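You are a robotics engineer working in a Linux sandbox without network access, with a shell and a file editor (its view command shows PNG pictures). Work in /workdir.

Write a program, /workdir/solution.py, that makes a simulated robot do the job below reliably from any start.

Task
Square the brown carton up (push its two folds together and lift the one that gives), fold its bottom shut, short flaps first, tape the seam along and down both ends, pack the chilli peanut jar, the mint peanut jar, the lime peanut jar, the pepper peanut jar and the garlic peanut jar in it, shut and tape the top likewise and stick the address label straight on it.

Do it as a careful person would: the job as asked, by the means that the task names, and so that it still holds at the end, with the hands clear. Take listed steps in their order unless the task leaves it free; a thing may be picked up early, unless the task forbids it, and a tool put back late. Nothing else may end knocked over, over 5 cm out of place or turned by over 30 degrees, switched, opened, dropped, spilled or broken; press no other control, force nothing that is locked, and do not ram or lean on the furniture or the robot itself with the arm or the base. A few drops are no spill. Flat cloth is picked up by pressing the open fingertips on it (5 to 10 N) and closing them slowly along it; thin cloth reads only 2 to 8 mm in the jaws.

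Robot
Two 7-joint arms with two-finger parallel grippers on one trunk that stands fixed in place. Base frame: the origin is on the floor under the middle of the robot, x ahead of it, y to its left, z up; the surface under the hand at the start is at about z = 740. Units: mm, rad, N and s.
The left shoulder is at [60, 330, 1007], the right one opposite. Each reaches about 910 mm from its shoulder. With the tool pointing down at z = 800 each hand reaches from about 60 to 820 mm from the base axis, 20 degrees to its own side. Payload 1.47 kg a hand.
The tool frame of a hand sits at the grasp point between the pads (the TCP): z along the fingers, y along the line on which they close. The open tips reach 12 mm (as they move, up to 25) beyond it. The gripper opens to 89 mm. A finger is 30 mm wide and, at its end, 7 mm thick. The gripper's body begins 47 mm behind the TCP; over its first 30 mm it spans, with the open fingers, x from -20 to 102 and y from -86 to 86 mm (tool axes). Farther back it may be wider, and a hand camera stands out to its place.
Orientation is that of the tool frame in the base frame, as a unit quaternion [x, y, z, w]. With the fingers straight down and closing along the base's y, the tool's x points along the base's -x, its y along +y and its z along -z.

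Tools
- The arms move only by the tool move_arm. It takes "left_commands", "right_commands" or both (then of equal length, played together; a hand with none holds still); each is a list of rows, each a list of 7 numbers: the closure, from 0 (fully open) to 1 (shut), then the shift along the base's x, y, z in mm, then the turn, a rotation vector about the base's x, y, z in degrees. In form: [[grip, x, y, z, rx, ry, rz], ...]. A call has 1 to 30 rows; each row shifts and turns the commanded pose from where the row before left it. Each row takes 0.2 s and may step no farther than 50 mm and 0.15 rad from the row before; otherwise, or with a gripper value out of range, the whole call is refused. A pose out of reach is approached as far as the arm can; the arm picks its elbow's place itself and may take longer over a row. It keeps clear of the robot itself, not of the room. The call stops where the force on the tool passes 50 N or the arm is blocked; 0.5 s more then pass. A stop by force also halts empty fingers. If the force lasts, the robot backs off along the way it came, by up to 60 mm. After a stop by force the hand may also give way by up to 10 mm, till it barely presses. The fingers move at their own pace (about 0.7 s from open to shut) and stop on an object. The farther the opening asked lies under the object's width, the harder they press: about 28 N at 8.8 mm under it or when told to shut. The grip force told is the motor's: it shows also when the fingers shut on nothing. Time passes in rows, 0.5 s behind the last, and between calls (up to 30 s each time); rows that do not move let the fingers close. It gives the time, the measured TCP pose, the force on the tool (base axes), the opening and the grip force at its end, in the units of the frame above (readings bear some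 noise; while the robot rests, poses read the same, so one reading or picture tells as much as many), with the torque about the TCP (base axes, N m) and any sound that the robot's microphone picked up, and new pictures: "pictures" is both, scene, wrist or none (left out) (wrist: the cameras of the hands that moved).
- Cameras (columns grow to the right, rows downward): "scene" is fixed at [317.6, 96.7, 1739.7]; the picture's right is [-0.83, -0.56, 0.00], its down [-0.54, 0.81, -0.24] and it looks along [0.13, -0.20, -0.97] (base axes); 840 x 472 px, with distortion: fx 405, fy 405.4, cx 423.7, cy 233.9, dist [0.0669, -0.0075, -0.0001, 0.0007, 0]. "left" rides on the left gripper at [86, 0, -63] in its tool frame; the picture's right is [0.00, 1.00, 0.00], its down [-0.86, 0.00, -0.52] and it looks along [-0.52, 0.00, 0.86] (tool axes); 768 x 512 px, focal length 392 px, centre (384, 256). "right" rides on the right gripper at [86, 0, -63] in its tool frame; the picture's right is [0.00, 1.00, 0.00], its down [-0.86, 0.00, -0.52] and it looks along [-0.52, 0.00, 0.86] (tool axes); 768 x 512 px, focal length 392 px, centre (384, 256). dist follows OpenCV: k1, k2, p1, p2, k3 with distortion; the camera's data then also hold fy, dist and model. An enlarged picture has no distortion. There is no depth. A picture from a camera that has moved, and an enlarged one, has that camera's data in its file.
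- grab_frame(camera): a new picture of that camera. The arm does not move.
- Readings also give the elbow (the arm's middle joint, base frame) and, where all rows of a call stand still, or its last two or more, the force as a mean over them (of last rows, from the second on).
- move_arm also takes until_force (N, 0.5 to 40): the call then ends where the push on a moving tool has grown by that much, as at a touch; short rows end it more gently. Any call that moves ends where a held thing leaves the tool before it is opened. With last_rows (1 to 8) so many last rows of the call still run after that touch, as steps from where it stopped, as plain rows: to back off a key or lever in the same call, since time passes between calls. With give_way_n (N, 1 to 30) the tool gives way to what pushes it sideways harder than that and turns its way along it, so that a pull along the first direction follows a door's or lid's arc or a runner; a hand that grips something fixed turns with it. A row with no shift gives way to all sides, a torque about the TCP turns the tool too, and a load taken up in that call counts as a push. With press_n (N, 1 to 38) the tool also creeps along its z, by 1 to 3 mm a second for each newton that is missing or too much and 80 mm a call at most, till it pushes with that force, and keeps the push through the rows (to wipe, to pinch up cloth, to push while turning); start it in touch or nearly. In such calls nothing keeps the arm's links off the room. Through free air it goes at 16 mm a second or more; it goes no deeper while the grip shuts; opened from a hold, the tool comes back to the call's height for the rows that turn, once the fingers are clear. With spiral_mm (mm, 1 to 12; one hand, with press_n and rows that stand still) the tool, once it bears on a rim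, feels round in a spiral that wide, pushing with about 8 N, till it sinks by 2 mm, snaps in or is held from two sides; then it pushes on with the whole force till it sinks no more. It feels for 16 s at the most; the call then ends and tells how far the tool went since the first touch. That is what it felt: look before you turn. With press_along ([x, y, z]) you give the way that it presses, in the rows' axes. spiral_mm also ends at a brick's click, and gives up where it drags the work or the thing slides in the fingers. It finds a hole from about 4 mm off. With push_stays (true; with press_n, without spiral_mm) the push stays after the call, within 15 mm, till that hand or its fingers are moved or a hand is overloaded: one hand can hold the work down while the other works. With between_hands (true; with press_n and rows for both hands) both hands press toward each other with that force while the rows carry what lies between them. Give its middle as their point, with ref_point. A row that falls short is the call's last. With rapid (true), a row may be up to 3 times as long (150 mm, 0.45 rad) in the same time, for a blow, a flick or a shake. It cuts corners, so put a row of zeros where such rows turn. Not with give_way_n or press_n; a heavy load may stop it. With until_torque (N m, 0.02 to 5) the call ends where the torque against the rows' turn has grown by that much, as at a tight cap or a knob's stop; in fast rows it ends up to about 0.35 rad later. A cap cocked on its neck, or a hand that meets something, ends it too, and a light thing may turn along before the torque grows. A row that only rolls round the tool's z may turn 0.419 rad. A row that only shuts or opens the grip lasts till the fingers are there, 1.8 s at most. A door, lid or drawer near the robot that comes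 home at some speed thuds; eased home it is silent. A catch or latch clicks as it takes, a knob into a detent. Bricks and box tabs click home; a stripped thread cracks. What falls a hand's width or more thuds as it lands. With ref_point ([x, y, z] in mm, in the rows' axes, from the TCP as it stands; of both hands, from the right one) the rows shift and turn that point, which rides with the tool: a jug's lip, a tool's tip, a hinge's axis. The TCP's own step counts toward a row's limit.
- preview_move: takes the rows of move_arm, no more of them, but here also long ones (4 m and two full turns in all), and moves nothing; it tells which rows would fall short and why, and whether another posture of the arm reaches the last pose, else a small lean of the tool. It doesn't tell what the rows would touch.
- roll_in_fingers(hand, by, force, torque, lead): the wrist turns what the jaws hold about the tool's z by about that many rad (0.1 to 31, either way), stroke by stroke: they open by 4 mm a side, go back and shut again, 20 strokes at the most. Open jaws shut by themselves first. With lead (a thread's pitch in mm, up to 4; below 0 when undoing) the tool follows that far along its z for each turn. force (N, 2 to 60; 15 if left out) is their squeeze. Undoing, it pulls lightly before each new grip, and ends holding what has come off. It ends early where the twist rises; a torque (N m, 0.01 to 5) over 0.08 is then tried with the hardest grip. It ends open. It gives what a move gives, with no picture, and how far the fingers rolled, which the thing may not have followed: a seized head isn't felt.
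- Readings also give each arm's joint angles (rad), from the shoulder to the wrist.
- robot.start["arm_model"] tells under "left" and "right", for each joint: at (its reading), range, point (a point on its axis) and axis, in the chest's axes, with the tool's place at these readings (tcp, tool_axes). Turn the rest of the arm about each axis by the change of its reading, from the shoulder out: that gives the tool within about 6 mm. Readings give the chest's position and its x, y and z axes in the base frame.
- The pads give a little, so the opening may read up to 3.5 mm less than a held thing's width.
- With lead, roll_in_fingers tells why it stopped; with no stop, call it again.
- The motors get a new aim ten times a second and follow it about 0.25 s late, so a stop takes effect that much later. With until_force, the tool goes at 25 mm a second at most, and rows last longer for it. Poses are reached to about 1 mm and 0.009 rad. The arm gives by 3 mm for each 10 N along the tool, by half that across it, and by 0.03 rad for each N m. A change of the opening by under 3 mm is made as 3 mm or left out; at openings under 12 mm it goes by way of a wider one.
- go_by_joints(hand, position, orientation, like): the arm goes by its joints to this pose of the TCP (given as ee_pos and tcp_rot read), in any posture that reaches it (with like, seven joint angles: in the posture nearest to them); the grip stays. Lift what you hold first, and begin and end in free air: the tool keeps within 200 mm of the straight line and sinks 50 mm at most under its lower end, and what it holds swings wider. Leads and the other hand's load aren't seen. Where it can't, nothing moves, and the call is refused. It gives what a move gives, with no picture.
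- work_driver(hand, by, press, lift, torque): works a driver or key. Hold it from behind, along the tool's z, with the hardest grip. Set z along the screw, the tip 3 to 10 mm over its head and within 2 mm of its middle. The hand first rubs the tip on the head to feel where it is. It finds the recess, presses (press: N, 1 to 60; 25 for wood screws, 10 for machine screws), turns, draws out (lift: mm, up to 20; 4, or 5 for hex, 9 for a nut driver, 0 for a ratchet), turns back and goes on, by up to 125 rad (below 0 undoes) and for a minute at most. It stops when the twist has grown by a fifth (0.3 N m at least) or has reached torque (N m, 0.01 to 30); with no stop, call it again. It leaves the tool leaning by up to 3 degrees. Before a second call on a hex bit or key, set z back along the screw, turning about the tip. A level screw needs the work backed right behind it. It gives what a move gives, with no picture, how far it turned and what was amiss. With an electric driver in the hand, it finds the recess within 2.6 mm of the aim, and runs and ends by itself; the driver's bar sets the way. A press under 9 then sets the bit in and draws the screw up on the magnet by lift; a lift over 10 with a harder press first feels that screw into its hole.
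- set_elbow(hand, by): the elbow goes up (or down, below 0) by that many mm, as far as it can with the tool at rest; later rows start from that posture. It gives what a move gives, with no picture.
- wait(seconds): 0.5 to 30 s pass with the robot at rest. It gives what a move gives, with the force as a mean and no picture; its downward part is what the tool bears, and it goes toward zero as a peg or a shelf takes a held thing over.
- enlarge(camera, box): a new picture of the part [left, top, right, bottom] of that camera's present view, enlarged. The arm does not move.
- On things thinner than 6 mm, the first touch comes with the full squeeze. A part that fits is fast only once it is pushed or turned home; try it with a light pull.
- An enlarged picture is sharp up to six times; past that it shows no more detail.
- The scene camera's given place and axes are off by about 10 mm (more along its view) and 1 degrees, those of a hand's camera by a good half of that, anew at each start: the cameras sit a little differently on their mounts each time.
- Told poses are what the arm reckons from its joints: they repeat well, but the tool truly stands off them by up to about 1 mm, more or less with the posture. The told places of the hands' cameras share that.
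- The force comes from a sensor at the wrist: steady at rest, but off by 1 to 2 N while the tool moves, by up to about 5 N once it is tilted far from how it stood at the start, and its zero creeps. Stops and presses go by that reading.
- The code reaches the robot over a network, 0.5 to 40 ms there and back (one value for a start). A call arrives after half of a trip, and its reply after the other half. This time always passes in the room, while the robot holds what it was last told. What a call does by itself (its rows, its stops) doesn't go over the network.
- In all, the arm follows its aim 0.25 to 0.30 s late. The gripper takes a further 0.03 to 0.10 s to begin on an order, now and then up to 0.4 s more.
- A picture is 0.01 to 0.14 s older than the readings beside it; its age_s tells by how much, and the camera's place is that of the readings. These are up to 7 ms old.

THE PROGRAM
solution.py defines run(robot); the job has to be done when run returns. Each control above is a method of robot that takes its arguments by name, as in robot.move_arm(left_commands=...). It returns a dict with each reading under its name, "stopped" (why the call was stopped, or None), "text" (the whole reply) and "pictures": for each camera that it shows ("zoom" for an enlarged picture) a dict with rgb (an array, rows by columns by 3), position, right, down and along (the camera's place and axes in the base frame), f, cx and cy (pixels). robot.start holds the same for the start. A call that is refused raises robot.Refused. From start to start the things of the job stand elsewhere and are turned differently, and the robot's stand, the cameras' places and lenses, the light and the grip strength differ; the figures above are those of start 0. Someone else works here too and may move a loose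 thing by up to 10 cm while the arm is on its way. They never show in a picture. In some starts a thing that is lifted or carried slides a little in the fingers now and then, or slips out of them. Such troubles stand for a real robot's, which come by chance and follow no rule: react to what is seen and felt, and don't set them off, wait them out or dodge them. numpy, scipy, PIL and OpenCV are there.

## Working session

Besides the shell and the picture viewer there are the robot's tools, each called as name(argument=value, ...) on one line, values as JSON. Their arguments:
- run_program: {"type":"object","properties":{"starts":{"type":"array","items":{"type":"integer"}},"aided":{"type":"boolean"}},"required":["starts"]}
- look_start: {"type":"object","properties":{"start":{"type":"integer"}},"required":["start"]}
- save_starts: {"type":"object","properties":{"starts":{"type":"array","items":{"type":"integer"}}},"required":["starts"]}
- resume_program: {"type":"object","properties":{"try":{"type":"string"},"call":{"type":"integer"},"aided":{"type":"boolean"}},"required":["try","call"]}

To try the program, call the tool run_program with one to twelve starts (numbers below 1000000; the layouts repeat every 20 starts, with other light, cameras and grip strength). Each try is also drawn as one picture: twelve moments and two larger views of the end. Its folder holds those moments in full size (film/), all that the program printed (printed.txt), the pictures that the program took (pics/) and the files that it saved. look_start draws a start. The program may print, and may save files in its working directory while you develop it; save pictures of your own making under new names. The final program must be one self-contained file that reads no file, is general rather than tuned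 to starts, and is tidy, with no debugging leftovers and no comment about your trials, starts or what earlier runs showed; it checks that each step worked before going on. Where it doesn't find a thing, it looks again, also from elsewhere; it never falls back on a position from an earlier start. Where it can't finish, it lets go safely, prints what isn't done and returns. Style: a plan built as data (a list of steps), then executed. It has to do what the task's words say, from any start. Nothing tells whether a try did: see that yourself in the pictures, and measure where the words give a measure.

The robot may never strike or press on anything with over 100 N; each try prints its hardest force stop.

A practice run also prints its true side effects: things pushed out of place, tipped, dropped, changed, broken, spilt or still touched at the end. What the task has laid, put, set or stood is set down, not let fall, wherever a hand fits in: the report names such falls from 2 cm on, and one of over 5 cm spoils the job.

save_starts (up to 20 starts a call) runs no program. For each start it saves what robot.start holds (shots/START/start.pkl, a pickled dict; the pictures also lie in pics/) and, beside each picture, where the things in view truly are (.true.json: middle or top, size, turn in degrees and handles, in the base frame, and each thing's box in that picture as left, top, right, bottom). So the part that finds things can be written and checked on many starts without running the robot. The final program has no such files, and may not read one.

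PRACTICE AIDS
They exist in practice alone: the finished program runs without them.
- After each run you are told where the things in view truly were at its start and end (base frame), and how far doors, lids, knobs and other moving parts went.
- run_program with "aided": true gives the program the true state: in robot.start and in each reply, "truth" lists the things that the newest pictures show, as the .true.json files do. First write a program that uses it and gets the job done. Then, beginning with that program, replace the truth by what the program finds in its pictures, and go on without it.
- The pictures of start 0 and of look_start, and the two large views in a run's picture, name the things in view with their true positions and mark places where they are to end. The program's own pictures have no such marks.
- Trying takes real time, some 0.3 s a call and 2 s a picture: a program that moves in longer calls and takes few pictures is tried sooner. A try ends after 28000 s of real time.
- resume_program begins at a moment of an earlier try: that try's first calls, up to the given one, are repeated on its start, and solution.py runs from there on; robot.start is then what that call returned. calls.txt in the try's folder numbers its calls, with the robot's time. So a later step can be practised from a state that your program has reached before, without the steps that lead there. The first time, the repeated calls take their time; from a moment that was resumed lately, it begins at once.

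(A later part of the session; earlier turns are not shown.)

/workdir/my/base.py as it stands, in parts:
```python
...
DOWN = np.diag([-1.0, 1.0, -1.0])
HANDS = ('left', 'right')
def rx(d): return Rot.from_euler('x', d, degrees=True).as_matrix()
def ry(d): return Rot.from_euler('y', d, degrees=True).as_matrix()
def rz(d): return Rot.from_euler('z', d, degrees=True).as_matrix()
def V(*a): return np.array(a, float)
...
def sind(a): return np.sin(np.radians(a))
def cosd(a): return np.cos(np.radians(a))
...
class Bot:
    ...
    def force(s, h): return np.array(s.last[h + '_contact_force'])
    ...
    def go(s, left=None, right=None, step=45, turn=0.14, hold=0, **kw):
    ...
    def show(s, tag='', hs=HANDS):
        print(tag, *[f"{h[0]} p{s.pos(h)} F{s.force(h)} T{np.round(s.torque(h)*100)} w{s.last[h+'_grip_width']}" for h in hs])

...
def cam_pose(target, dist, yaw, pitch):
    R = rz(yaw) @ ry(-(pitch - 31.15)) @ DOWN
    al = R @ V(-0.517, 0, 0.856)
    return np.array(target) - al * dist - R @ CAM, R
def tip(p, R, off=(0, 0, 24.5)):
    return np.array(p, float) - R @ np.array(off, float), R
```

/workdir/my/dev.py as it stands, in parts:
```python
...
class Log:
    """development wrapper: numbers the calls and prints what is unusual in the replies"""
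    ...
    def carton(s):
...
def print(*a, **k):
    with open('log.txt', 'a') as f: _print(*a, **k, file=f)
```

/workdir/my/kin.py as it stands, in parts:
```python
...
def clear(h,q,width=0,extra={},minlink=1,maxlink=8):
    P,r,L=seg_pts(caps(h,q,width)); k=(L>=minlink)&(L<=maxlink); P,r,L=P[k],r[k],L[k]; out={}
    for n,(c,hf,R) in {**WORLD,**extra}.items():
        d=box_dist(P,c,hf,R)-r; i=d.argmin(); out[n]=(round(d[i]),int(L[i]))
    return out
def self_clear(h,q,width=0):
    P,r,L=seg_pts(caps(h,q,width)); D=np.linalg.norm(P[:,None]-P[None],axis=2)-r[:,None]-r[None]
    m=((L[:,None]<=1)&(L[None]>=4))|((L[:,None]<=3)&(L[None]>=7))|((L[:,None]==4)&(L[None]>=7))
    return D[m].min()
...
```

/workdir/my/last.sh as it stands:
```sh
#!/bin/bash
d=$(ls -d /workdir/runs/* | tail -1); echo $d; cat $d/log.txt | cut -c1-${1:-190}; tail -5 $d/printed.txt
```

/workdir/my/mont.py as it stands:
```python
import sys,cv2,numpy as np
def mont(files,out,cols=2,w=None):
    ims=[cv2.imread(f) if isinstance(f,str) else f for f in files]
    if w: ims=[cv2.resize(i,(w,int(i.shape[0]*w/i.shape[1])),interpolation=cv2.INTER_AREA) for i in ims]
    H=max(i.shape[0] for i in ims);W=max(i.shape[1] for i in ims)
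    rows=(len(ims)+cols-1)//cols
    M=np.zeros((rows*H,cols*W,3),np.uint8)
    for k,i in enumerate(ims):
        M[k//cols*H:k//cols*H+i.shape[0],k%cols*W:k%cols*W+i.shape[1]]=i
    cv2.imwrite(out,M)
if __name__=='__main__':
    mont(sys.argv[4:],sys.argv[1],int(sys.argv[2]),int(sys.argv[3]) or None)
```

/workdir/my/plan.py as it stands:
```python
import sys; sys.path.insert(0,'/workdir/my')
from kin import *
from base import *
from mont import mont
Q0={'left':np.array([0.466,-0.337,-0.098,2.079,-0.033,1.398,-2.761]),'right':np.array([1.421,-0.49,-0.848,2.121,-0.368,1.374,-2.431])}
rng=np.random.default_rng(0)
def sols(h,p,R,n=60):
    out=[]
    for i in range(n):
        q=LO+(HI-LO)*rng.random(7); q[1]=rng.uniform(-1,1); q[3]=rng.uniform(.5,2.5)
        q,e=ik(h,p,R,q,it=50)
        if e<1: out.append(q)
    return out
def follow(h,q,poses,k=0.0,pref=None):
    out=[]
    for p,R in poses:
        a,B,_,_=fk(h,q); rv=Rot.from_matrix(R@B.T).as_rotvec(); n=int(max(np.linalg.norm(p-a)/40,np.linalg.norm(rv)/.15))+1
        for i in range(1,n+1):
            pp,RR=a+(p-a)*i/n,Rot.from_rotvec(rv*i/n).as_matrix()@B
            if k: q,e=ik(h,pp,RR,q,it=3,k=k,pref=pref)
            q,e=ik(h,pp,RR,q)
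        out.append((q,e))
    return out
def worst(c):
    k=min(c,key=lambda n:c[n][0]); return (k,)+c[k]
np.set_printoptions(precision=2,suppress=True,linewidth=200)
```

View /workdir/my/a.png

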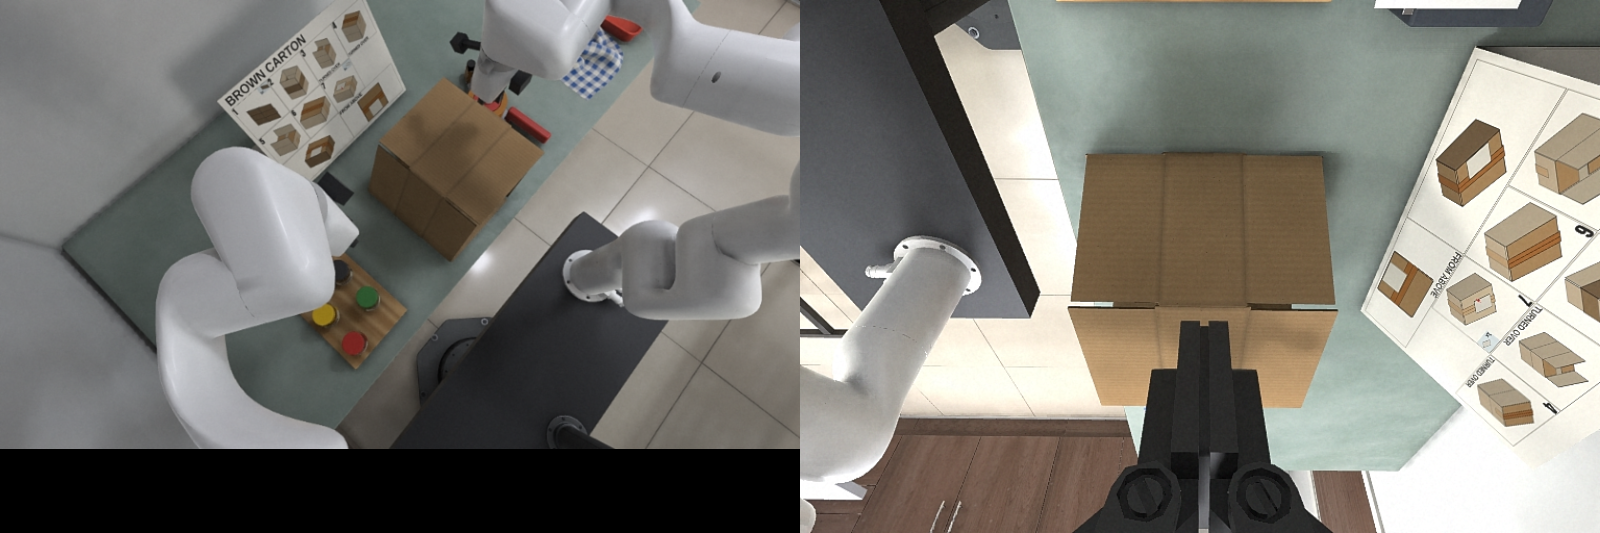

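```bash
cd /workdir; cat my/base.py my/dev.py > solution.py; cat >> solution.py <<'E'
def run(robot):
    robot=Log(robot)
    b = Bot(robot)
    b.grip={'left':1,'right':1}
    RR=rx(-12)@rz(-180)@DOWN
    def Rp(y,z): return tip(V(475,y,z),RR,(0,-6.5,24.5))
    B=[-355]
    def C(th,rho):
        return Rp(B[0]-(190-rho)*cosd(th)-3,743+(190-rho)*sind(th)-8)
    def look():
        robot.grab_frame(camera='left'); robot.carton(); 
    cur=130
    for mx,hold in ((130,20),(145,0),(145,15),(152,0)):
        b.go(right=[C(t,4) for t in range(cur,mx+1,5)]+[C(mx,4)],step=10,hold=1); b.show(f'max {mx} hold {hold}',['right'])
        if hold: robot.wait(seconds=hold)
        look()
        b.go(right=[C(t,np.interp(t,[90,120],[-3,4])) for t in range(mx,60,-5)],step=6,hold=3); b.show('back',['right']); look()
        cur=65
E
```

```text
(no output)
```

resume_program(try="019_start15", call=23, aided=true)

```text
start 15: the program ran to its end; ended at 125 s after 22 calls; force stops 4, the hardest at 64 N; side effects: carton right is still touched; picture: runs/021_start15/film.png
truly, at the start (base frame, mm): brown carton middle [475.0, -125.0, 742.0], turned -90.0 degrees; chilli peanut jar middle [373.0, 166.0, 788.0], turned -99.0 degrees; brown carton inside top [430.0, -125.0, 838.0], turned -90.0 degrees; mint peanut jar middle [419.0, 74.0, 788.0], turned -90.0 degrees; lime peanut jar middle [465.0, 166.0, 788.0], turned -81.0 degrees; pepper peanut jar middle [511.0, 74.0, 788.0], turned -99.0 degrees; garlic peanut jar middle [557.0, 166.0, 788.0], turned -90.0 degrees; address label middle [669.0, 85.0, 815.0], turned -90.0 degrees; brown carton left bottom flap middle [380.0, -105.0, 749.0], turned to 0.0 degrees (shut 90.0, open 0.0); brown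 carton front bottom flap middle [376.0, -125.0, 742.0], turned to 0.0 degrees (shut 90.0, open 0.0); brown carton left wall middle [475.0, -105.0, 749.0], turned to 2.0 degrees (shut 90.0, open 0.0); jar board middle [465.0, 120.0, 745.0], turned -90.0 degrees; brown carton back bottom flap middle [376.0, -315.0, 752.0], turned to 0.0 degrees (shut 90.0, open 0.0); brown carton back wall middle [475.0, -315.0, 752.0], turned to 178.0 degrees (shut 90.0, open 0.0); brown carton left top flap middle [570.0, -105.0, 749.0], turned to 0.0 degrees (shut 90.0, open 0.0); brown carton front top flap middle [574.0, -125.0, 742.0], turned to 0.0 degrees (shut 90.0, open 0.0)
truly, at the end (base frame, mm): brown carton middle [486.0, -342.0, 824.0], turned -88.0 degrees; chilli peanut jar middle [373.0, 166.0, 788.0], turned -99.0 degrees; brown carton inside top [439.0, -275.0, 892.0], turned -88.0 degrees; mint peanut jar middle [419.0, 74.0, 788.0], turned -90.0 degrees; lime peanut jar middle [465.0, 166.0, 788.0], turned -81.0 degrees; pepper peanut jar middle [511.0, 74.0, 788.0], turned -99.0 degrees; address label middle [669.0, 85.0, 815.0], turned -90.0 degrees; brown carton right wall middle [486.0, -327.0, 908.0], turned to 135.0 degrees (shut 90.0, open 0.0); brown carton right top flap middle [581.0, -324.0, 907.0], turned to 0.5 degrees (shut 90.0, open 0.0); brown carton right bottom flap middle [391.0, -330.0, 908.0], turned to 0.1 degrees (shut 90.0, open 0.0); brown carton back wall middle [480.0, -150.0, 826.0], turned to 45.0 degrees (shut 90.0, open 0.0); brown carton back top flap middle [579.0, -146.0, 826.0], turned to 0.2 degrees (shut 90.0, open 0.0); brown carton back bottom flap middle [381.0, -153.0, 826.0], turned to 0.1 degrees (shut 90.0, open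 0.0); brown carton front top flap middle [585.0, -339.0, 824.0], turned to 0.3 degrees (shut 90.0, open 0.0); brown carton front bottom flap middle [387.0, -345.0, 824.0], turned to 0.7 degrees (shut 90.0, open 0.0); brown carton left wall middle [480.0, -164.0, 742.0], turned to 135.0 degrees (shut 90.0, open 0.0)
truly, parts that move: brown carton left bottom flap turns from 90 (shut) to 0 (open) degrees: 0 at the start, 0 to 0 on the way, 0 at the end; brown carton front bottom flap turns from 90 (shut) to 0 (open) degrees: 0 at the start, 0 to 0.8 on the way, 0.7 at the end; brown carton left wall turns from 90 (shut) to 0 (open) degrees: 2 at the start, 2 to 135 on the way, 135 at the end; brown carton back bottom flap turns from 90 (shut) to 0 (open) degrees: 0 at the start, 0 to 0.1 on the way, 0.1 at the end; brown carton back wall turns from 90 (shut) to 0 (open) degrees: 178 at the start, 45 to 178 on the way, 45 at the end; brown carton left top flap turns from 90 (shut) to 0 (open) degrees: 0 at the start, 0 to 0 on the way, 0 at the end; brown carton front top flap turns from 90 (shut) to 0 (open) degrees: 0 at the start, 0 to 0.4 on the way, 0.3 at the end; brown carton right wall turns from 90 (shut) to 0 (open) degrees: 133.3 at the start, 68.6 to 135 on the way, 135 at the end
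```

```bash
cd /workdir; my/last.sh 200 | sed 's/| gun.*//'
```

```text
/workdir/runs/021_start15
max 130 hold 20 r p[ 474.3 -240.1  902.5] F[0.6 0.6 0.8] T[-4. -3. -1.] w0.0
   carton [474.0, -247.0, 742.0] yaw -90.0 tilt 0  Bb=0 Fb=0 Lb=0 Rb=-0 Bt=0 Ft=0 Rt=-0 Bw=46 Lw=134 Rw=134
back r p[ 474.4 -444.1  938.4] F[-2.1 -2.9  7.4] T[-2. 10.  5.] w0.0
   carton [475.0, -248.0, 742.0] yaw -90.0 tilt 0  Bb=0 Fb=0 Rb=-0 Bt=0 Ft=0 Rt=-0 Bw=111 Lw=69 Rw=69 
   [8 move_arm] stopped in row 4 (right hand): the force on the tool passed its limit at 64 N (the readings are from after the stop); the commanded pose is now the measured one
max 145 hold 0 r p[ 482.5 -216.2  899.1] F[-1.6  0.9  2.5] T[-1.  2.  1.] w0.0
   carton [482.0, -225.0, 742.0] yaw -91.0 tilt 0  Bb=0 Fb=0 Lb=0 Rb=-0 Bt=0 Ft=0 Rt=-0 Bw=45 Lw=135 Rw=135
   [10 move_arm] stopped in row 6 (right hand): the force on the tool passed its limit at 60 N (the readings are from after the stop); the commanded pose is now the measured one
back r p[ 483.6 -214.1  899.2] F[-1.8 -1.   4.3] T[-1. 10.  1.] w0.0
   carton [483.0, -224.0, 742.0] yaw -91.0 tilt 0  Bb=0 Fb=0 Rb=-0 Bt=0 Ft=0 Lt=0 Rt=-0 Bw=45 Lw=135 Rw=135
max 145 hold 15 r p[ 474.7 -206.8  867. ] F[ 0.4  0.3 -0.1] T[0. 2. 0.] w0.0
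   carton [475.0, -396.0, 824.0] yaw -88.0 tilt 45 inside [428.0, -329.0, 892.0] yaw -88.0  Bb=0 Lb=0 Rb=0 Bt=0 Lt=0 Rt=0 Bw=45 Lw=135 Rw=135
back r p[ 474.4 -441.5  934.7] F[ 0.4  0.3 -0.5] T[-6.  7. -2.] w0.0
   carton [476.0, -425.0, 776.0] yaw -88.0 tilt 17 inside [431.0, -398.0, 868.0] yaw -88.0  Bb=0 Fb=1 Rb=0 Bt=0 Ft=0 Rt=0 Bw=53 Rw=127 
   [19 move_arm] stopped in row 28 (right hand): the force on the tool passed its limit at 57 N (the readings are from after the stop); the commanded pose is now the measured one
max 152 hold 0 r p[ 482.6 -248.8  934.6] F[-1.6  0.8  4.5] T[-8. 16. -1.] w0.0
   carton [483.0, -351.0, 824.0] yaw -88.0 tilt 45 inside [437.0, -284.0, 892.0] yaw -88.0  Bb=0 Fb=1 Rb=0 Bt=0 Ft=0 Rt=0 Bw=45 Lw=135 Rw=135
   [21 move_arm] stopped in row 7 (right hand): the force on the tool passed its limit at 60 N (the readings are from after the stop); the commanded pose is now the measured one
back r p[ 486.5 -237.5  934.3] F[-1.9  0.4  5. ] T[-8.  6.  3.] w0.0
   carton [486.0, -342.0, 824.0] yaw -88.0 tilt 45 inside [439.0, -275.0, 892.0] yaw -88.0  Bb=0 Fb=1 Rb=0 Bt=0 Ft=0 Rt=0 Bw=45 Lw=135 Rw=135
```

```bash
cd /workdir; cat > my/t1.py <<'E'
import sys; sys.path.insert(0,'/workdir/my')
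from plan import *
def side(h,c,psi,lam,half):
    s=1 if h=='left' else -1
    R=ry(psi)@rx(-s*(90-lam))@rz(-s*90)@DOWN
    return tip(np.array(c)+V(0,s*half,0),R,(-15,0,14))
for lam in (40,50):
  res={}
  for h in HANDS:
    s=1 if h=='left' else -1
    pre=[(V(475,s*150-220,1000),rz(s*a)@DOWN) for a in (90,180,260)]
    ps=[side(h,(475,-220,855),-45,lam,130),side(h,(475,-220,855),-45,lam,97),side(h,(475,-220,935),-45,lam,97),side(h,(500,-220,935),0,lam,97),side(h,(540,-220,935),45,lam,97),side(h,(540,-220,888),45,lam,97),side(h,(540,-220,790),45,lam,97),side(h,(540,-220,790),0,lam,97),side(h,(500,-220,790),-45,lam,97)]
    out=follow(h,Q0[h],pre+ps,k=0.05)[3:]
    res[h]=out
    for q,e in out: print(lam,h,q,round(e,1),worst(clear(h,q,70,maxlink=7,extra={'gun':((505,-535,769),(154,63,29),np.eye(3))})),round(self_clear(h,q)))
E
python3 my/t1.py
```

```text
40 left [ 0.99  0.31 -0.29  2.27  2.54  0.61 -0.48] 0.1 ('jars', -11, 7) 92
40 left [ 0.96  0.36 -0.21  2.18  2.61  0.55 -0.51] 0.1 ('jars', 3, 7) 92
40 left [ 0.87  0.19 -0.08  2.15  2.46  0.36 -0.37] 0.0 ('jars', 72, 7) 90
40 left [0.44 0.31 0.19 1.97 1.2  0.68 1.27] 0.0 ('jars', 65, 7) 85
40 left [0.24 0.76 0.25 1.37 0.95 1.34 2.  ] 0.0 ('jars', 72, 7) 92
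40 left [0.23 0.83 0.28 1.38 0.94 1.29 1.94] 0.0 ('jars', 27, 7) 91
40 left [0.22 1.02 0.3  1.33 0.91 1.2  1.83] 0.0 ('jars', 0, 7) 90
40 left [0.2  0.74 0.46 1.81 1.19 0.48 1.01] 0.0 ('jars', 0, 7) 84
40 left [ 0.52  0.57  0.2   2.06  2.65  0.58 -0.76] 0.0 ('jars', 0, 7) 95
40 right [-0.22  0.2  -0.37  2.45  1.34  1.24 -0.38] 0.0 ('gun', 17, 7) 90
40 right [-0.19  0.15 -0.3   2.51  1.4   1.17 -0.38] 0.0 ('gun', 20, 7) 90
40 right [-0.2  -0.09 -0.29  2.52  1.26  1.17 -0.14] 0.0 ('gun', 98, 7) 88
40 right [-0.2   0.18 -0.21  2.07  0.83  1.42  0.79] 0.0 ('gun', 91, 7) 83
40 right [-0.28  0.72 -0.1   1.33  0.7   2.    1.54] 0.0 ('gun', 98, 7) 87
40 right [-0.29  0.79 -0.08  1.36  0.68  1.92  1.49] 0.0 ('gun', 52, 7) 87
40 right [-0.31  0.96 -0.04  1.35  0.65  1.78  1.41] 0.0 ('gun', -8, 7) 86
40 right [-0.38  0.56  0.04  1.96  0.87  1.18  0.64] 0.0 ('gun', -8, 7) 84
40 right [-0.54  0.4   0.09  2.38  1.46  1.07 -0.51] 0.0 ('gun', -8, 7) 92
50 left [-0.05  0.67  0.9   2.45  0.22 -0.78  1.48] 0.0 ('jars', 7, 7) 87
50 left [ 0.07  0.7   0.86  2.36  0.31 -0.77  1.44] 0.0 ('jars', 13, 7) 86
50 left [-0.05  0.43  1.    2.38  0.41 -0.56  1.5 ] 0.0 ('jars', 89, 7) 87
50 left [0.1  0.35 0.61 1.95 0.68 0.57 1.69] 0.0 ('jars', 89, 7) 89
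50 left [0.23 0.88 0.34 1.12 0.71 1.47 2.17] 0.0 ('jars', 89, 7) 94
50 left [0.25 0.93 0.31 1.15 0.72 1.42 2.1 ] 0.0 ('jars', 43, 7) 93
50 left [0.27 1.1  0.28 1.12 0.72 1.34 1.99] 0.0 ('jars', -2, 7) 92
50 left [0.34 0.69 0.34 1.8  0.93 0.45 1.33] 0.0 ('jars', -2, 7) 86
50 left [ 0.95  0.55 -0.18  2.03  2.87  0.44 -0.71] 0.0 ('jars', -2, 7) 94
50 right [-0.08  0.05 -0.42  2.57  1.43  1.   -0.37] 0.0 ('gun', 35, 7) 90
50 right [-0.05  0.   -0.35  2.62  1.51  0.93 -0.37] 0.0 ('gun', 36, 7) 90
50 right [-0.07 -0.25 -0.32  2.63  1.29  0.9  -0.06] 0.0 ('gun', 115, 7) 87
50 right [-0.13  0.09 -0.21  2.11  0.7   1.3   0.91] 0.0 ('gun', 115, 7) 84
50 right [-0.22  0.76 -0.11  1.21  0.59  2.05  1.56] 0.0 ('gun', 115, 7) 87
50 right [-0.22  0.81 -0.1   1.26  0.57  1.96  1.51] 0.0 ('gun', 69, 7) 87
50 right [-0.23  0.96 -0.07  1.28  0.55  1.8   1.44] 0.0 ('gun', -10, 7) 86
50 right [-0.27  0.47 -0.01  2.03  0.8   1.04  0.73] 0.0 ('gun', -10, 7) 83
50 right [-0.41  0.28  0.05  2.5   1.64  0.91 -0.56] 0.0 ('gun', -10, 7) 93
```

```bash
cd /workdir; sed -i 's/R=ry(psi)@rx(-s\*(90-lam))@rz(-s\*90)@DOWN/R=ry(psi)@rx(-s*(90-lam))@rz(180)@DOWN/; s/(-15,0,14)/(0,0,24)/; s/for a in (90,180,260)/for a in (90,180,180)/; s/,790)/,810)/g; s/clear(h,q,70/clear(h,q,0/; s/in (40,50)/in (35,45)/' my/t1.py; python3 my/t1.py
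```

```text
35 left [ 0.27  0.29  0.42  2.29  2.49  0.6  -2.19] 0.0 ('jars', 38, 7) 84
35 left [ 0.4   0.34  0.35  2.21  2.56  0.56 -2.21] 0.0 ('jars', 53, 7) 84
35 left [ 0.47  0.15  0.31  2.2   2.39  0.43 -1.94] 0.0 ('jars', 124, 7) 85
35 left [ 0.3   0.3   0.33  1.98  1.28  0.7  -0.38] 0.0 ('jars', 132, 7) 91
35 left [0.14 0.76 0.38 1.41 0.96 1.27 0.42] 0.0 ('feeder', 84, 7) 84
35 left [0.12 0.84 0.42 1.42 0.93 1.21 0.36] 0.0 ('feeder', 46, 7) 84
35 left [0.11 0.99 0.43 1.39 0.9  1.14 0.28] 0.0 ('jars', 13, 7) 85
35 left [-0.    0.74  0.68  1.85  1.13  0.45 -0.56] 0.0 ('jars', 31, 7) 92
35 left [ 0.41  0.5   0.29  2.13  2.53  0.62 -2.26] 0.0 ('jars', 13, 7) 84
35 right [-0.13  0.23 -0.51  2.42  1.28  1.38 -1.95] 0.1 ('gun', 59, 7) 85
35 right [-0.12  0.17 -0.42  2.49  1.33  1.3  -1.94] 0.0 ('gun', 73, 7) 85
35 right [-0.16 -0.07 -0.39  2.49  1.21  1.29 -1.7 ] 0.0 ('gun', 146, 7) 86
35 right [-0.21  0.2  -0.24  2.04  0.87  1.52 -0.79] 0.0 ('gun', 155, 7) 95
35 right [-0.38  0.74  0.01  1.32  0.73  1.99  0.03] 0.0 ('gun', 110, 7) 87
35 right [-0.41  0.8   0.07  1.35  0.69  1.9  -0.01] 0.0 ('gun', 74, 7) 87
35 right [-0.43  0.93  0.11  1.34  0.64  1.79 -0.08] 0.0 ('table', 22, 7) 87
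35 right [-0.58  0.54  0.23  1.95  0.81  1.24 -0.87] 0.0 ('gun', 47, 7) 95
35 right [-0.69  0.35  0.2   2.39  1.33  1.15 -2.  ] 0.0 ('gun', 34, 7) 84
45 left [-0.11  0.66  0.89  2.49  0.03 -0.78  0.02] 0.0 ('jars', 36, 4) 87
45 left [ 0.05  0.66  0.81  2.4   0.09 -0.77  0.05] 0.1 ('jars', 37, 4) 86
45 left [-0.04  0.36  0.88  2.44  0.02 -0.56  0.28] 0.0 ('jars', 123, 5) 85
45 left [-0.43  0.63  1.22  2.01  0.13  0.41  0.46] 0.0 ('wall', 120, 3) 84
45 left [0.02 0.94 0.69 1.18 0.52 1.32 0.68] 0.1 ('feeder', 98, 7) 83
45 left [0.06 0.98 0.61 1.2  0.56 1.29 0.59] 0.0 ('feeder', 61, 7) 84
45 left [0.11 1.09 0.54 1.19 0.58 1.23 0.49] 0.0 ('table', 32, 7) 84
45 left [ 0.06  0.7   0.66  1.85  0.77  0.39 -0.17] 0.0 ('jars', 52, 7) 88
45 left [-0.08  0.98  0.96  2.29  0.16 -0.82 -0.3 ] 0.0 ('jars', -11, 4) 90
45 right [ 0.1   0.05 -0.65  2.56  1.35  1.12 -1.92] 0.0 ('gun', 72, 7) 85
45 right [ 0.1  -0.01 -0.55  2.62  1.41  1.04 -1.91] 0.0 ('gun', 89, 7) 85
45 right [ 0.04 -0.28 -0.48  2.62  1.2   0.99 -1.61] 0.0 ('gun', 159, 7) 87
45 right [-0.06  0.11 -0.31  2.08  0.77  1.39 -0.69] 0.0 ('gun', 172, 7) 94
45 right [-0.3   0.77 -0.02  1.19  0.63  2.04  0.05] 0.0 ('leaflet', 120, 7) 86
45 right [-0.34  0.82  0.04  1.24  0.58  1.95  0.01] 0.0 ('gun', 89, 7) 87
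45 right [-0.36  0.94  0.09  1.26  0.53  1.82 -0.04] 0.0 ('table', 32, 7) 87
45 right [-0.49  0.43  0.19  2.01  0.75  1.11 -0.79] 0.0 ('gun', 66, 7) 95
45 right [-0.54  0.2   0.12  2.52  1.5   0.99 -2.03] 0.0 ('gun', 52, 7) 84
```

```bash
cd /workdir; cat my/base.py my/dev.py > solution.py; cat >> solution.py <<'E'
def run(robot):
    robot=Log(robot)
    b = Bot(robot)
    b.grip={'left':1,'right':1}
    RL=rx(12)@rz(180)@DOWN
    def RR(g): return rx(g-90)@rz(-270)@DOWN
    def Rp(y,z,g): return tip(V(475,y,z),RR(g),(-15,0,24.5))
    def Lp(y,z): return tip(V(475,y,z),RL,(0,6.5,24.5))
    b.go(right=[(V(475,-400,1000),rz(-120)@DOWN),Rp(-439,900,72),Rp(-439,743,72)], left=[(V(475,50,1000),rz(90)@DOWN),Lp(0,900),Lp(0,742)]); b.show()
    def C(th): return -430+min(115,200*(1-cosd(th)))
    def R(th,sq):
        g=np.interp(th,[0,35,60,90],[72,72,88,120])
        return Rp(C(th)-1+sq,743+np.interp(th,[10,60,90],[0,4,8]),g)
    def A(th,rho):
        return Lp(C(th)+190+(230-rho)*cosd(th)+3,743+(230-rho)*sind(th)-np.interp(th,[0,50,70],[9,7,8]))
    rho=9; sq=9
    for k in range(3):
        b.go(right=[R(2,sq)],left=[A(2,rho)],step=3,hold=1); f=b.force('left')[1]; b.show(f'{sq:.1f}')
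        if k<2: sq+=0.5*(18-f); rho=sq
    want=lambda th: np.interp(th,[10,20,40,60,80,90,110,130],[14,10,5,5,6,6,5,4])
    for th in range(10,131,10):
        th=min(th,127)
        sq=np.interp(th,[10,40],[sq,3])
        if th<=90: b.go(right=[R(th-5,sq),R(th,sq)],left=[A(th-5,rho),A(th,rho)],step=10,hold=1)
        else: b.go(left=[A(th-5,rho),A(th,rho)],step=10,hold=1)
        f=b.force('left')@V(0,cosd(th),sind(th)); ft=-b.force('left')@V(0,-sind(th),cosd(th))
        rho+=0.5*(want(th+10)-f); b.show(f'{th} rho {rho:.1f} fr {f:.1f} ft {ft:.1f}')
        if th in (20,60,90,127): robot.grab_frame(camera='scene'); robot.carton()
        if th==90:
            p,_=b.cmd['right']; b.go(right=[(p+V(0,-15,15),None),(p+V(0,-60,130),None),cam_pose(V(475,-220,850),450,-270,50)])
    b.go(left=[A(t,np.interp(t,[90,120],[-3,rho])) for t in range(125,50,-5)],step=8,hold=3); b.show(); robot.grab_frame(camera='right'); robot.carton()
    b.go(left=[(b.cmd['left'][0]+V(0,25,30),None)],hold=10,pictures='scene'); robot.carton()
E
```

```text
(no output)
```

run_program(starts=[15], aided=true)

```text
start 15: the program ran to its end; ended at 48 s after 27 calls; force stops 0; side effects: none; picture: runs/022_start15/film.png
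truly, at the start (base frame, mm): brown carton middle [475.0, -125.0, 742.0], turned -90.0 degrees; chilli peanut jar middle [373.0, 166.0, 788.0], turned -99.0 degrees; brown carton inside top [430.0, -125.0, 838.0], turned -90.0 degrees; mint peanut jar middle [419.0, 74.0, 788.0], turned -90.0 degrees; lime peanut jar middle [465.0, 166.0, 788.0], turned -81.0 degrees; pepper peanut jar middle [511.0, 74.0, 788.0], turned -99.0 degrees; garlic peanut jar middle [557.0, 166.0, 788.0], turned -90.0 degrees; address label middle [669.0, 85.0, 815.0], turned -90.0 degrees; brown carton left bottom flap middle [380.0, -105.0, 749.0], turned to 0.0 degrees (shut 90.0, open 0.0); brown carton front bottom flap middle [376.0, -125.0, 742.0], turned to 0.0 degrees (shut 90.0, open 0.0); brown carton left wall middle [475.0, -105.0, 749.0], turned to 2.0 degrees (shut 90.0, open 0.0); jar board middle [465.0, 120.0, 745.0], turned -90.0 degrees; brown carton back bottom flap middle [376.0, -315.0, 752.0], turned to 0.0 degrees (shut 90.0, open 0.0); brown carton back wall middle [475.0, -315.0, 752.0], turned to 178.0 degrees (shut 90.0, open 0.0); brown carton left top flap middle [570.0, -105.0, 749.0], turned to 0.0 degrees (shut 90.0, open 0.0); brown carton front top flap middle [574.0, -125.0, 742.0], turned to 0.0 degrees (shut 90.0, open 0.0)
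truly, at the end (base frame, mm): brown carton middle [475.0, -52.0, 786.0], turned -90.0 degrees; chilli peanut jar middle [373.0, 166.0, 788.0], turned -99.0 degrees; brown carton inside top [430.0, -89.0, 875.0], turned -90.0 degrees; mint peanut jar middle [419.0, 74.0, 788.0], turned -90.0 degrees; lime peanut jar middle [465.0, 166.0, 788.0], turned -81.0 degrees; pepper peanut jar middle [511.0, 74.0, 788.0], turned -99.0 degrees; garlic peanut jar middle [557.0, 166.0, 788.0], turned -90.0 degrees; address label middle [669.0, 85.0, 815.0], turned -90.0 degrees; brown carton left wall middle [475.0, -41.0, 842.0], turned to 27.6 degrees (shut 90.0, open 0.0); brown carton left bottom flap middle [380.0, -40.0, 842.0], turned to 0.3 degrees (shut 90.0, open 0.0); brown carton left top flap middle [570.0, -41.0, 842.0], turned to 0.2 degrees (shut 90.0, open 0.0); jar board middle [465.0, 120.0, 745.0], turned -90.0 degrees; brown carton front bottom flap middle [376.0, -51.0, 786.0], turned to -0.1 degrees (shut 90.0, open 0.0); brown carton front top flap middle [574.0, -52.0, 786.0], turned to -0.0 degrees (shut 90.0, open 0.0); label feeder middle [695.0, 85.0, 777.0], turned -90.0 degrees; red tape gun middle [505.0, -535.0, 769.0], turned 0.0 degrees
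truly, parts that move: brown carton left bottom flap turns from 90 (shut) to 0 (open) degrees: 0 at the start, 0 to 0.3 on the way, 0.3 at the end; brown carton front bottom flap turns from 90 (shut) to 0 (open) degrees: 0 at the start, -0.1 to 0 on the way, -0.1 at the end; brown carton left wall turns from 90 (shut) to 0 (open) degrees: 2 at the start, 2 to 100.3 on the way, 27.6 at the end; brown carton back bottom flap turns from 90 (shut) to 0 (open) degrees: 0 at the start, 0 to 0.1 on the way, 0.1 at the end; brown carton back wall turns from 90 (shut) to 0 (open) degrees: 178 at the start, 79.7 to 178 on the way, 152.4 at the end; brown carton left top flap turns from 90 (shut) to 0 (open) degrees: 0 at the start, 0 to 0.2 on the way, 0.2 at the end; brown carton front top flap turns from 90 (shut) to 0 (open) degrees: 0 at the start, 0 to 0 on the way, -0 at the end; brown carton back top flap turns from 90 (shut) to 0 (open) degrees: 0 at the start, 0 to 0.1 on the way, 0.1 at the end
```

```bash
cd /workdir; my/last.sh 200 | sed 's/| gun.*//'
```

```text
/workdir/runs/022_start15
 l p[474.    0.4 767.2] F[ 0.2  0.1 -0.3] T[-1.  2.  0.] w0.0 r p[ 475.4 -445.5  771.1] F[-0.1 -0.3 -0.6] T[ 0. -2.  0.] w0.0
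9.0 l p[475.5  -7.1 766.6] F[-1.4 13.2  3.6] T[27.  8. -9.] w0.0 r p[ 473.9 -436.9  771.7] F[ -0.3 -14.2  -0.5] T[-27.  -3.   4.] w0.0
11.4 l p[476.1  -7.3 766.7] F[-3.1 17.   5.3] T[ 35.   9. -11.] w0.0 r p[ 473.7 -436.6  771.7] F[ -0.1 -18.2  -0.6] T[-35.   0.   4.] w0.0
11.9 l p[476.2  -7.4 766.8] F[-3.  18.1  5.9] T[ 33.   8. -15.] w0.0 r p[ 473.6 -436.5  771.7] F[  0.  -19.6   1.2] T[-37.   0.   4.] w0.0
10 rho 7.6 fr 18.6 ft 3.8 l p[477.3  -4.4 793.6] F[-0.2 19.  -0.5] T[ 42.   1. -16.] w0.0 r p[ 473.2 -433.5  770.6] F[ -0.1 -19.   -0.7] T[-38.  -2.   4.] w0.0
20 rho 4.6 fr 13.4 ft 3.2 l p[476.8  -5.8 835.1] F[-0.1 13.7  1.6] T[ 28.   6. -13.] w0.0 r p[ 473.6 -425.   771. ] F[ -0.3 -14.6  -0.6] T[-33.  -2.   4.] w0.0
   carton [476.0, -116.0, 776.0] yaw -91.0 tilt 17 inside [431.0, -144.0, 868.0] yaw -91.0  Bb=0 Lb=0 Bt=0 Lt=0 Bw=163 Lw=17 
30 rho 2.0 fr 10.3 ft 2.8 l p[476.6  -8.  873.7] F[-0.2 10.3  2.7] T[ 23.   7. -10.] w0.0 r p[ 473.4 -412.1  771.5] F[ -0.1 -11.8  -0.8] T[-31.  -3.   2.] w0.0
40 rho 0.7 fr 7.6 ft 2.2 l p[475.9 -11.2 909.2] F[-0.1  7.2  3.2] T[16.  9. -8.] w0.0 r p[ 474.2 -394.4  772.2] F[ 0.1 -8.6 -0.4] T[-21.  -4.   0.] w0.0
50 rho -0.3 fr 7.1 ft 1.9 l p[476.6 -14.9 940.1] F[0.  6.  4.2] T[13. 10. -7.] w0.0 r p[ 474.  -371.5  771.9] F[-0.1 -7.8 -0.3] T[-20.  -5.   2.] w0.0
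60 rho -0.9 fr 6.7 ft 2.0 l p[476.3 -19.1 964.3] F[0.4 5.1 4.8] T[ 9. 12. -5.] w0.0 r p[ 474.5 -345.5  771.9] F[ 0.3 -6.4 -0.1] T[-17.  -1.  -1.] w0.0
   carton [477.0, -78.0, 841.0] yaw -91.0 tilt 59 inside [431.0, -161.0, 891.0] yaw -91.0  Bb=0 Fb=-0 Lb=0 Rb=0 Bt=0 Lt=0 Bw=119 Lw=61
70 rho -1.4 fr 7.0 ft 1.9 l p[476.  -40.8 982.5] F[0.  4.2 5.9] T[ 2. 11.  1.] w0.0 r p[ 474.5 -333.   770.1] F[ 0.3 -4.4  0.1] T[-9.  0. -1.] w0.0
80 rho -1.5 fr 6.2 ft 1.8 l p[475.4 -81.2 993.6] F[0.2 2.8 5.8] T[-2.  1.  2.] w0.0 r p[ 475.7 -335.4  768.5] F[ 0.5 -2.9  0.3] T[-13.  -4.  -3.] w0.0
90 rho -1.7 fr 5.8 ft 1.2 l p[ 475.1 -121.7  997.4] F[1.1 1.2 5.8] T[-1.  1.  4.] w0.0 r p[ 476.2 -339.7  769. ] F[-2.3 -2.4  7.6] T[-18.  10.   5.] w0.0
   carton [476.0, -121.0, 858.0] yaw 89.0 tilt 91 inside [431.0, -217.0, 857.0] yaw 89.0  Bb=0 Lb=0 Rb=0 Bt=0 Lt=0 Bw=86 Lw=94 Rw=94
   [19 move_arm] left hand out of reach, approached as far as the arm can: row 6 (row 6: the arm is stretched; short by 5.0 mm and 0.0 rad)
100 rho -2.5 fr 6.6 ft 1.0 l p[ 474.2 -156.2  995. ] F[ 1.9 -0.2  6.7] T[ 0. -3.  2.] w0.0 r p[ 474.8 -462.6 1107.8] F[0.1 0.1 0.5] T[-4.  2.  0.] w0.0
   [20 move_arm] left hand out of reach, approached as far as the arm can: row 1 (row 1: the arm is stretched; short by 5.0 mm and 0.0 rad)
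110 rho -3.5 fr 6.6 ft 2.3 l p[ 473.9 -157.2  994.7] F[ 1.9 -0.1  7. ] T[-4. -1. -2.] w0.0 r p[ 474.9 -462.6 1107.8] F[0.  0.3 0.3] T[-5. -1.  0.] w0.0
   [21 move_arm] left hand out of reach, approached as far as the arm can: row 1 (row 1: the arm is stretched; short by 5.0 mm and 0.0 rad)
120 rho -5.3 fr 7.5 ft 3.4 l p[ 473.8 -159.3  994.3] F[ 2.  -0.8  8.2] T[ 0. -2. -2.] w0.0 r p[ 474.8 -462.6 1107.8] F[-0.1  0.2  0.4] T[-5. -2.  0.] w0.0
   [22 move_arm] left hand out of reach, approached as far as the arm can: row 1 (row 1: the arm is stretched; short by 7.0 mm and 0.0 rad)
127 rho -7.5 fr 8.3 ft 5.3 l p[ 473.1 -160.4  994.2] F[ 2.4 -0.8  9.8] T[-3. -1. -1.] w0.0 r p[ 474.8 -462.6 1107.8] F[0.  0.3 0.3] T[-5.  0.  0.] w0.0
   carton [475.0, -140.0, 857.0] yaw 88.0 tilt 100 inside [430.0, -235.0, 840.0] yaw 88.0  Bb=0 Fb=-0 Lb=0 Bt=0 Ft=-0 Lt=0 Bw=80 Lw=100
 l p[471.9  84.7 989.8] F[ 0.3 -0.2 -0.3] T[3. 5. 1.] w0.0 r p[ 474.9 -462.6 1107.8] F[-0.1  0.1  0.4] T[-3. -1. -1.] w0.0
   carton [475.0, -52.0, 786.0] yaw -90.0 tilt 22 inside [430.0, -89.0, 875.0] yaw -90.0  Fb=-0 Lb=0 Ft=-0 Lt=0 Lw=28 
   carton [475.0, -52.0, 786.0] yaw -90.0 tilt 22 inside [430.0, -89.0, 875.0] yaw -90.0  Fb=-0 Lb=0 Ft=-0 Lt=0 Lw=28 
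```

```bash
cd /workdir; cat my/base.py my/dev.py > solution.py; cat >> solution.py <<'E'
def run(robot):
    robot=Log(robot)
    b = Bot(robot)
    b.grip={'left':1,'right':1}
    def look(c='scene'): robot.grab_frame(camera=c); robot.carton()
    def RR(g): return rx(g-90)@rz(-270)@DOWN
    def Rp(y,z,g): return tip(V(475,y,z),RR(g),(-15,0,24.5))
    def Lp(y,z,lean=12): return tip(V(475,y,z),rx(lean)@rz(180)@DOWN,(0,6.5,24.5))
    b.go(right=[(V(475,-400,1000),rz(-120)@DOWN),Rp(-439,900,72),Rp(-439,743,72)], left=[(V(475,50,1000),rz(90)@DOWN),Lp(0,900),Lp(0,742.5)]); b.show()
    def C(th): return -430+min(135,220*(1-cosd(th)))
    def R(th,sq):
        g=np.interp(th,[0,35,60,90],[72,72,88,120])
        return Rp(C(th)-1+sq,743+np.interp(th,[10,60,90],[0,4,11]),g)
    def A(th,rho):
        return Lp(C(th)+190+(230-rho)*cosd(th)+3,743+(230-rho)*sind(th)-np.interp(th,[0,50,70],[9,7,8]),np.interp(th,[50,90],[12,2]))
    rho=9; sq=9
    for k in range(3):
        b.go(right=[R(2,sq)],left=[A(2,rho)],step=3,hold=1); f=b.force('left')[1]; b.show(f'{sq:.1f}')
        if k<2: sq+=0.5*(18-f); rho=sq
    want=lambda th: np.interp(th,[10,20,40,60,80,90,110,130],[14,10,5,5,6,6,5,4])
    for th in range(10,91,10):
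        sq=np.interp(th,[10,40],[sq,3])
        b.go(right=[R(th-5,sq),R(th,sq)],left=[A(th-5,rho),A(th,rho)],step=10,hold=1)
        f=b.force('left')@V(0,cosd(th),sind(th)); ft=-b.force('left')@V(0,-sind(th),cosd(th))
        rho+=0.5*(want(th+10)-f); b.show(f'{th} rho {rho:.1f} fr {f:.1f} ft {ft:.1f}')
    look()
    c=C(90)
    def T(th,dz): return Rp(c+135+230*cosd(th),743+230*sind(th)+2+dz,122)
    p,_=b.cmd['right']; b.go(right=[(p+V(0,-25,15),None),(p+V(0,-50,260),None),T(90,25)]); b.show('over')
    b.go(right=[T(90,-10)],step=4,until_force=3); b.show('top'); dz=b.cmd['right'][0][2]-T(90,0)[0][2]; print(dz)
    p,_=b.cmd['left']; b.go(left=[(p+V(0,30,15),None),(p+V(0,90,15),None)],hold=2); b.show('left off'); look()
    for th in (100,110,120,127,115,100,91):
        b.go(right=[T(th,dz)],step=10,hold=1); b.show(th,['right']); dz+=0.25*(b.force('right')[2]-4)
        if th in (127,91): look()
    def side(h,c,psi,half,lam=35):
        s=1 if h=='left' else -1
        R=ry(psi)@rx(-s*(90-lam))@rz(180)@DOWN
        return tip(np.array(c)+V(0,s*half,0),R,(0,s*6.5,24.5))
    M=V(475,c+95,858)
    b.go(left=[side('left',M+V(0,0,60),-40,130),side('left',M,-40,110),side('left',M,-40,98)],hold=1); b.show('left at wall')
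    p,_=b.cmd['right']; b.go(right=[(p+V(0,0,30),None),(p+V(0,-200,30),None)],hold=2); look()
    b.go(right=[side('right',M+V(0,0,100),-40,140),side('right',M,-40,110)],hold=1); look()
    def both(c,psi,half): return dict(left=[side('left',c,psi,half)],right=[side('right',c,psi,half)])
    half=96
    for k in range(3):
        b.go(**both(M,-40,half),step=4,hold=1); b.show(half); half-=0.5*(7-b.force('left')[1])
    look()
    b.go(**both(M+V(0,0,80),-40,half),step=15,hold=1); b.show('lifted'); look()
    for psi in (-10,20,50):
        b.go(**both(M+V(0,0,80),psi,half),turn=0.08,hold=1); b.show(psi); look()
    b.go(**both(V(490,-150,938),50,half),step=15,hold=1)
    b.go(**both(V(490,-150,889),50,half),step=8,hold=1); b.show('down'); look()
    b.go(**both(V(490,-150,889),50,120),step=8,hold=5); look()
    b.go(**both(V(490,-150,1050),50,200),hold=5); look()
E
```

```text
(no output)
```

run_program(starts=[15], aided=true)

```text
start 15: the program ran to its end; ended at 78 s after 52 calls; force stops 0; side effects: none; picture: runs/023_start15/film.png
truly, at the start (base frame, mm): brown carton middle [475.0, -125.0, 742.0], turned -90.0 degrees; chilli peanut jar middle [373.0, 166.0, 788.0], turned -99.0 degrees; brown carton inside top [430.0, -125.0, 838.0], turned -90.0 degrees; mint peanut jar middle [419.0, 74.0, 788.0], turned -90.0 degrees; lime peanut jar middle [465.0, 166.0, 788.0], turned -81.0 degrees; pepper peanut jar middle [511.0, 74.0, 788.0], turned -99.0 degrees; garlic peanut jar middle [557.0, 166.0, 788.0], turned -90.0 degrees; address label middle [669.0, 85.0, 815.0], turned -90.0 degrees; brown carton left bottom flap middle [380.0, -105.0, 749.0], turned to 0.0 degrees (shut 90.0, open 0.0); brown carton front bottom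 flap middle [376.0, -125.0, 742.0], turned to 0.0 degrees (shut 90.0, open 0.0); brown carton left wall middle [475.0, -105.0, 749.0], turned to 2.0 degrees (shut 90.0, open 0.0); jar board middle [465.0, 120.0, 745.0], turned -90.0 degrees; brown carton back bottom flap middle [376.0, -315.0, 752.0], turned to 0.0 degrees (shut 90.0, open 0.0); brown carton back wall middle [475.0, -315.0, 752.0], turned to 178.0 degrees (shut 90.0, open 0.0); brown carton left top flap middle [570.0, -105.0, 749.0], turned to 0.0 degrees (shut 90.0, open 0.0); brown carton front top flap middle [574.0, -125.0, 742.0], turned to 0.0 degrees (shut 90.0, open 0.0)
truly, at the end (base frame, mm): brown carton middle [476.0, -30.0, 791.0], turned -89.0 degrees; chilli peanut jar middle [373.0, 166.0, 788.0], turned -99.0 degrees; brown carton inside top [432.0, -71.0, 878.0], turned -89.0 degrees; mint peanut jar middle [419.0, 75.0, 788.0], turned -90.0 degrees; lime peanut jar middle [465.0, 166.0, 788.0], turned -81.0 degrees; pepper peanut jar middle [511.0, 74.0, 788.0], turned -99.0 degrees; garlic peanut jar middle [557.0, 166.0, 788.0], turned -90.0 degrees; address label middle [669.0, 85.0, 815.0], turned -90.0 degrees; brown carton left wall middle [476.0, -21.0, 843.0], turned to 25.0 degrees (shut 90.0, open 0.0); brown carton left top flap middle [571.0, -20.0, 842.0], turned to 1.5 degrees (shut 90.0, open 0.0); brown carton left bottom flap middle [381.0, -23.0, 843.0], turned to 0.4 degrees (shut 90.0, open 0.0); brown carton front top flap middle [575.0, -28.0, 790.0], turned to -0.4 degrees (shut 90.0, open 0.0); brown carton back wall middle [479.0, -221.0, 794.0], turned to 155.0 degrees (shut 90.0, open 0.0); brown carton front bottom flap middle [377.0, -31.0, 791.0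], turned to -0.1 degrees (shut 90.0, open 0.0); brown carton back top flap middle [578.0, -220.0, 794.0], turned to 0.1 degrees (shut 90.0, open 0.0); jar board middle [465.0, 120.0, 745.0], turned -90.0 degrees
truly, parts that move: brown carton left bottom flap turns from 90 (shut) to 0 (open) degrees: 0 at the start, 0 to 0.4 on the way, 0.4 at the end; brown carton front bottom flap turns from 90 (shut) to 0 (open) degrees: 0 at the start, -0.1 to 0 on the way, -0.1 at the end; brown carton left wall turns from 90 (shut) to 0 (open) degrees: 2 at the start, 2 to 94.8 on the way, 25 at the end; brown carton back bottom flap turns from 90 (shut) to 0 (open) degrees: 0 at the start, 0 to 0.2 on the way, 0.2 at the end; brown carton back wall turns from 90 (shut) to 0 (open) degrees: 178 at the start, 85.2 to 178 on the way, 155 at the end; brown carton left top flap turns from 90 (shut) to 0 (open) degrees: 0 at the start, 0 to 1.5 on the way, 1.5 at the end; brown carton front top flap turns from 90 (shut) to 0 (open) degrees: 0 at the start, -0.4 to 0 on the way, -0.4 at the end; brown carton back top flap turns from 90 (shut) to 0 (open) degrees: 0 at the start, 0 to 0.1 on the way, 0.1 at the end
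```

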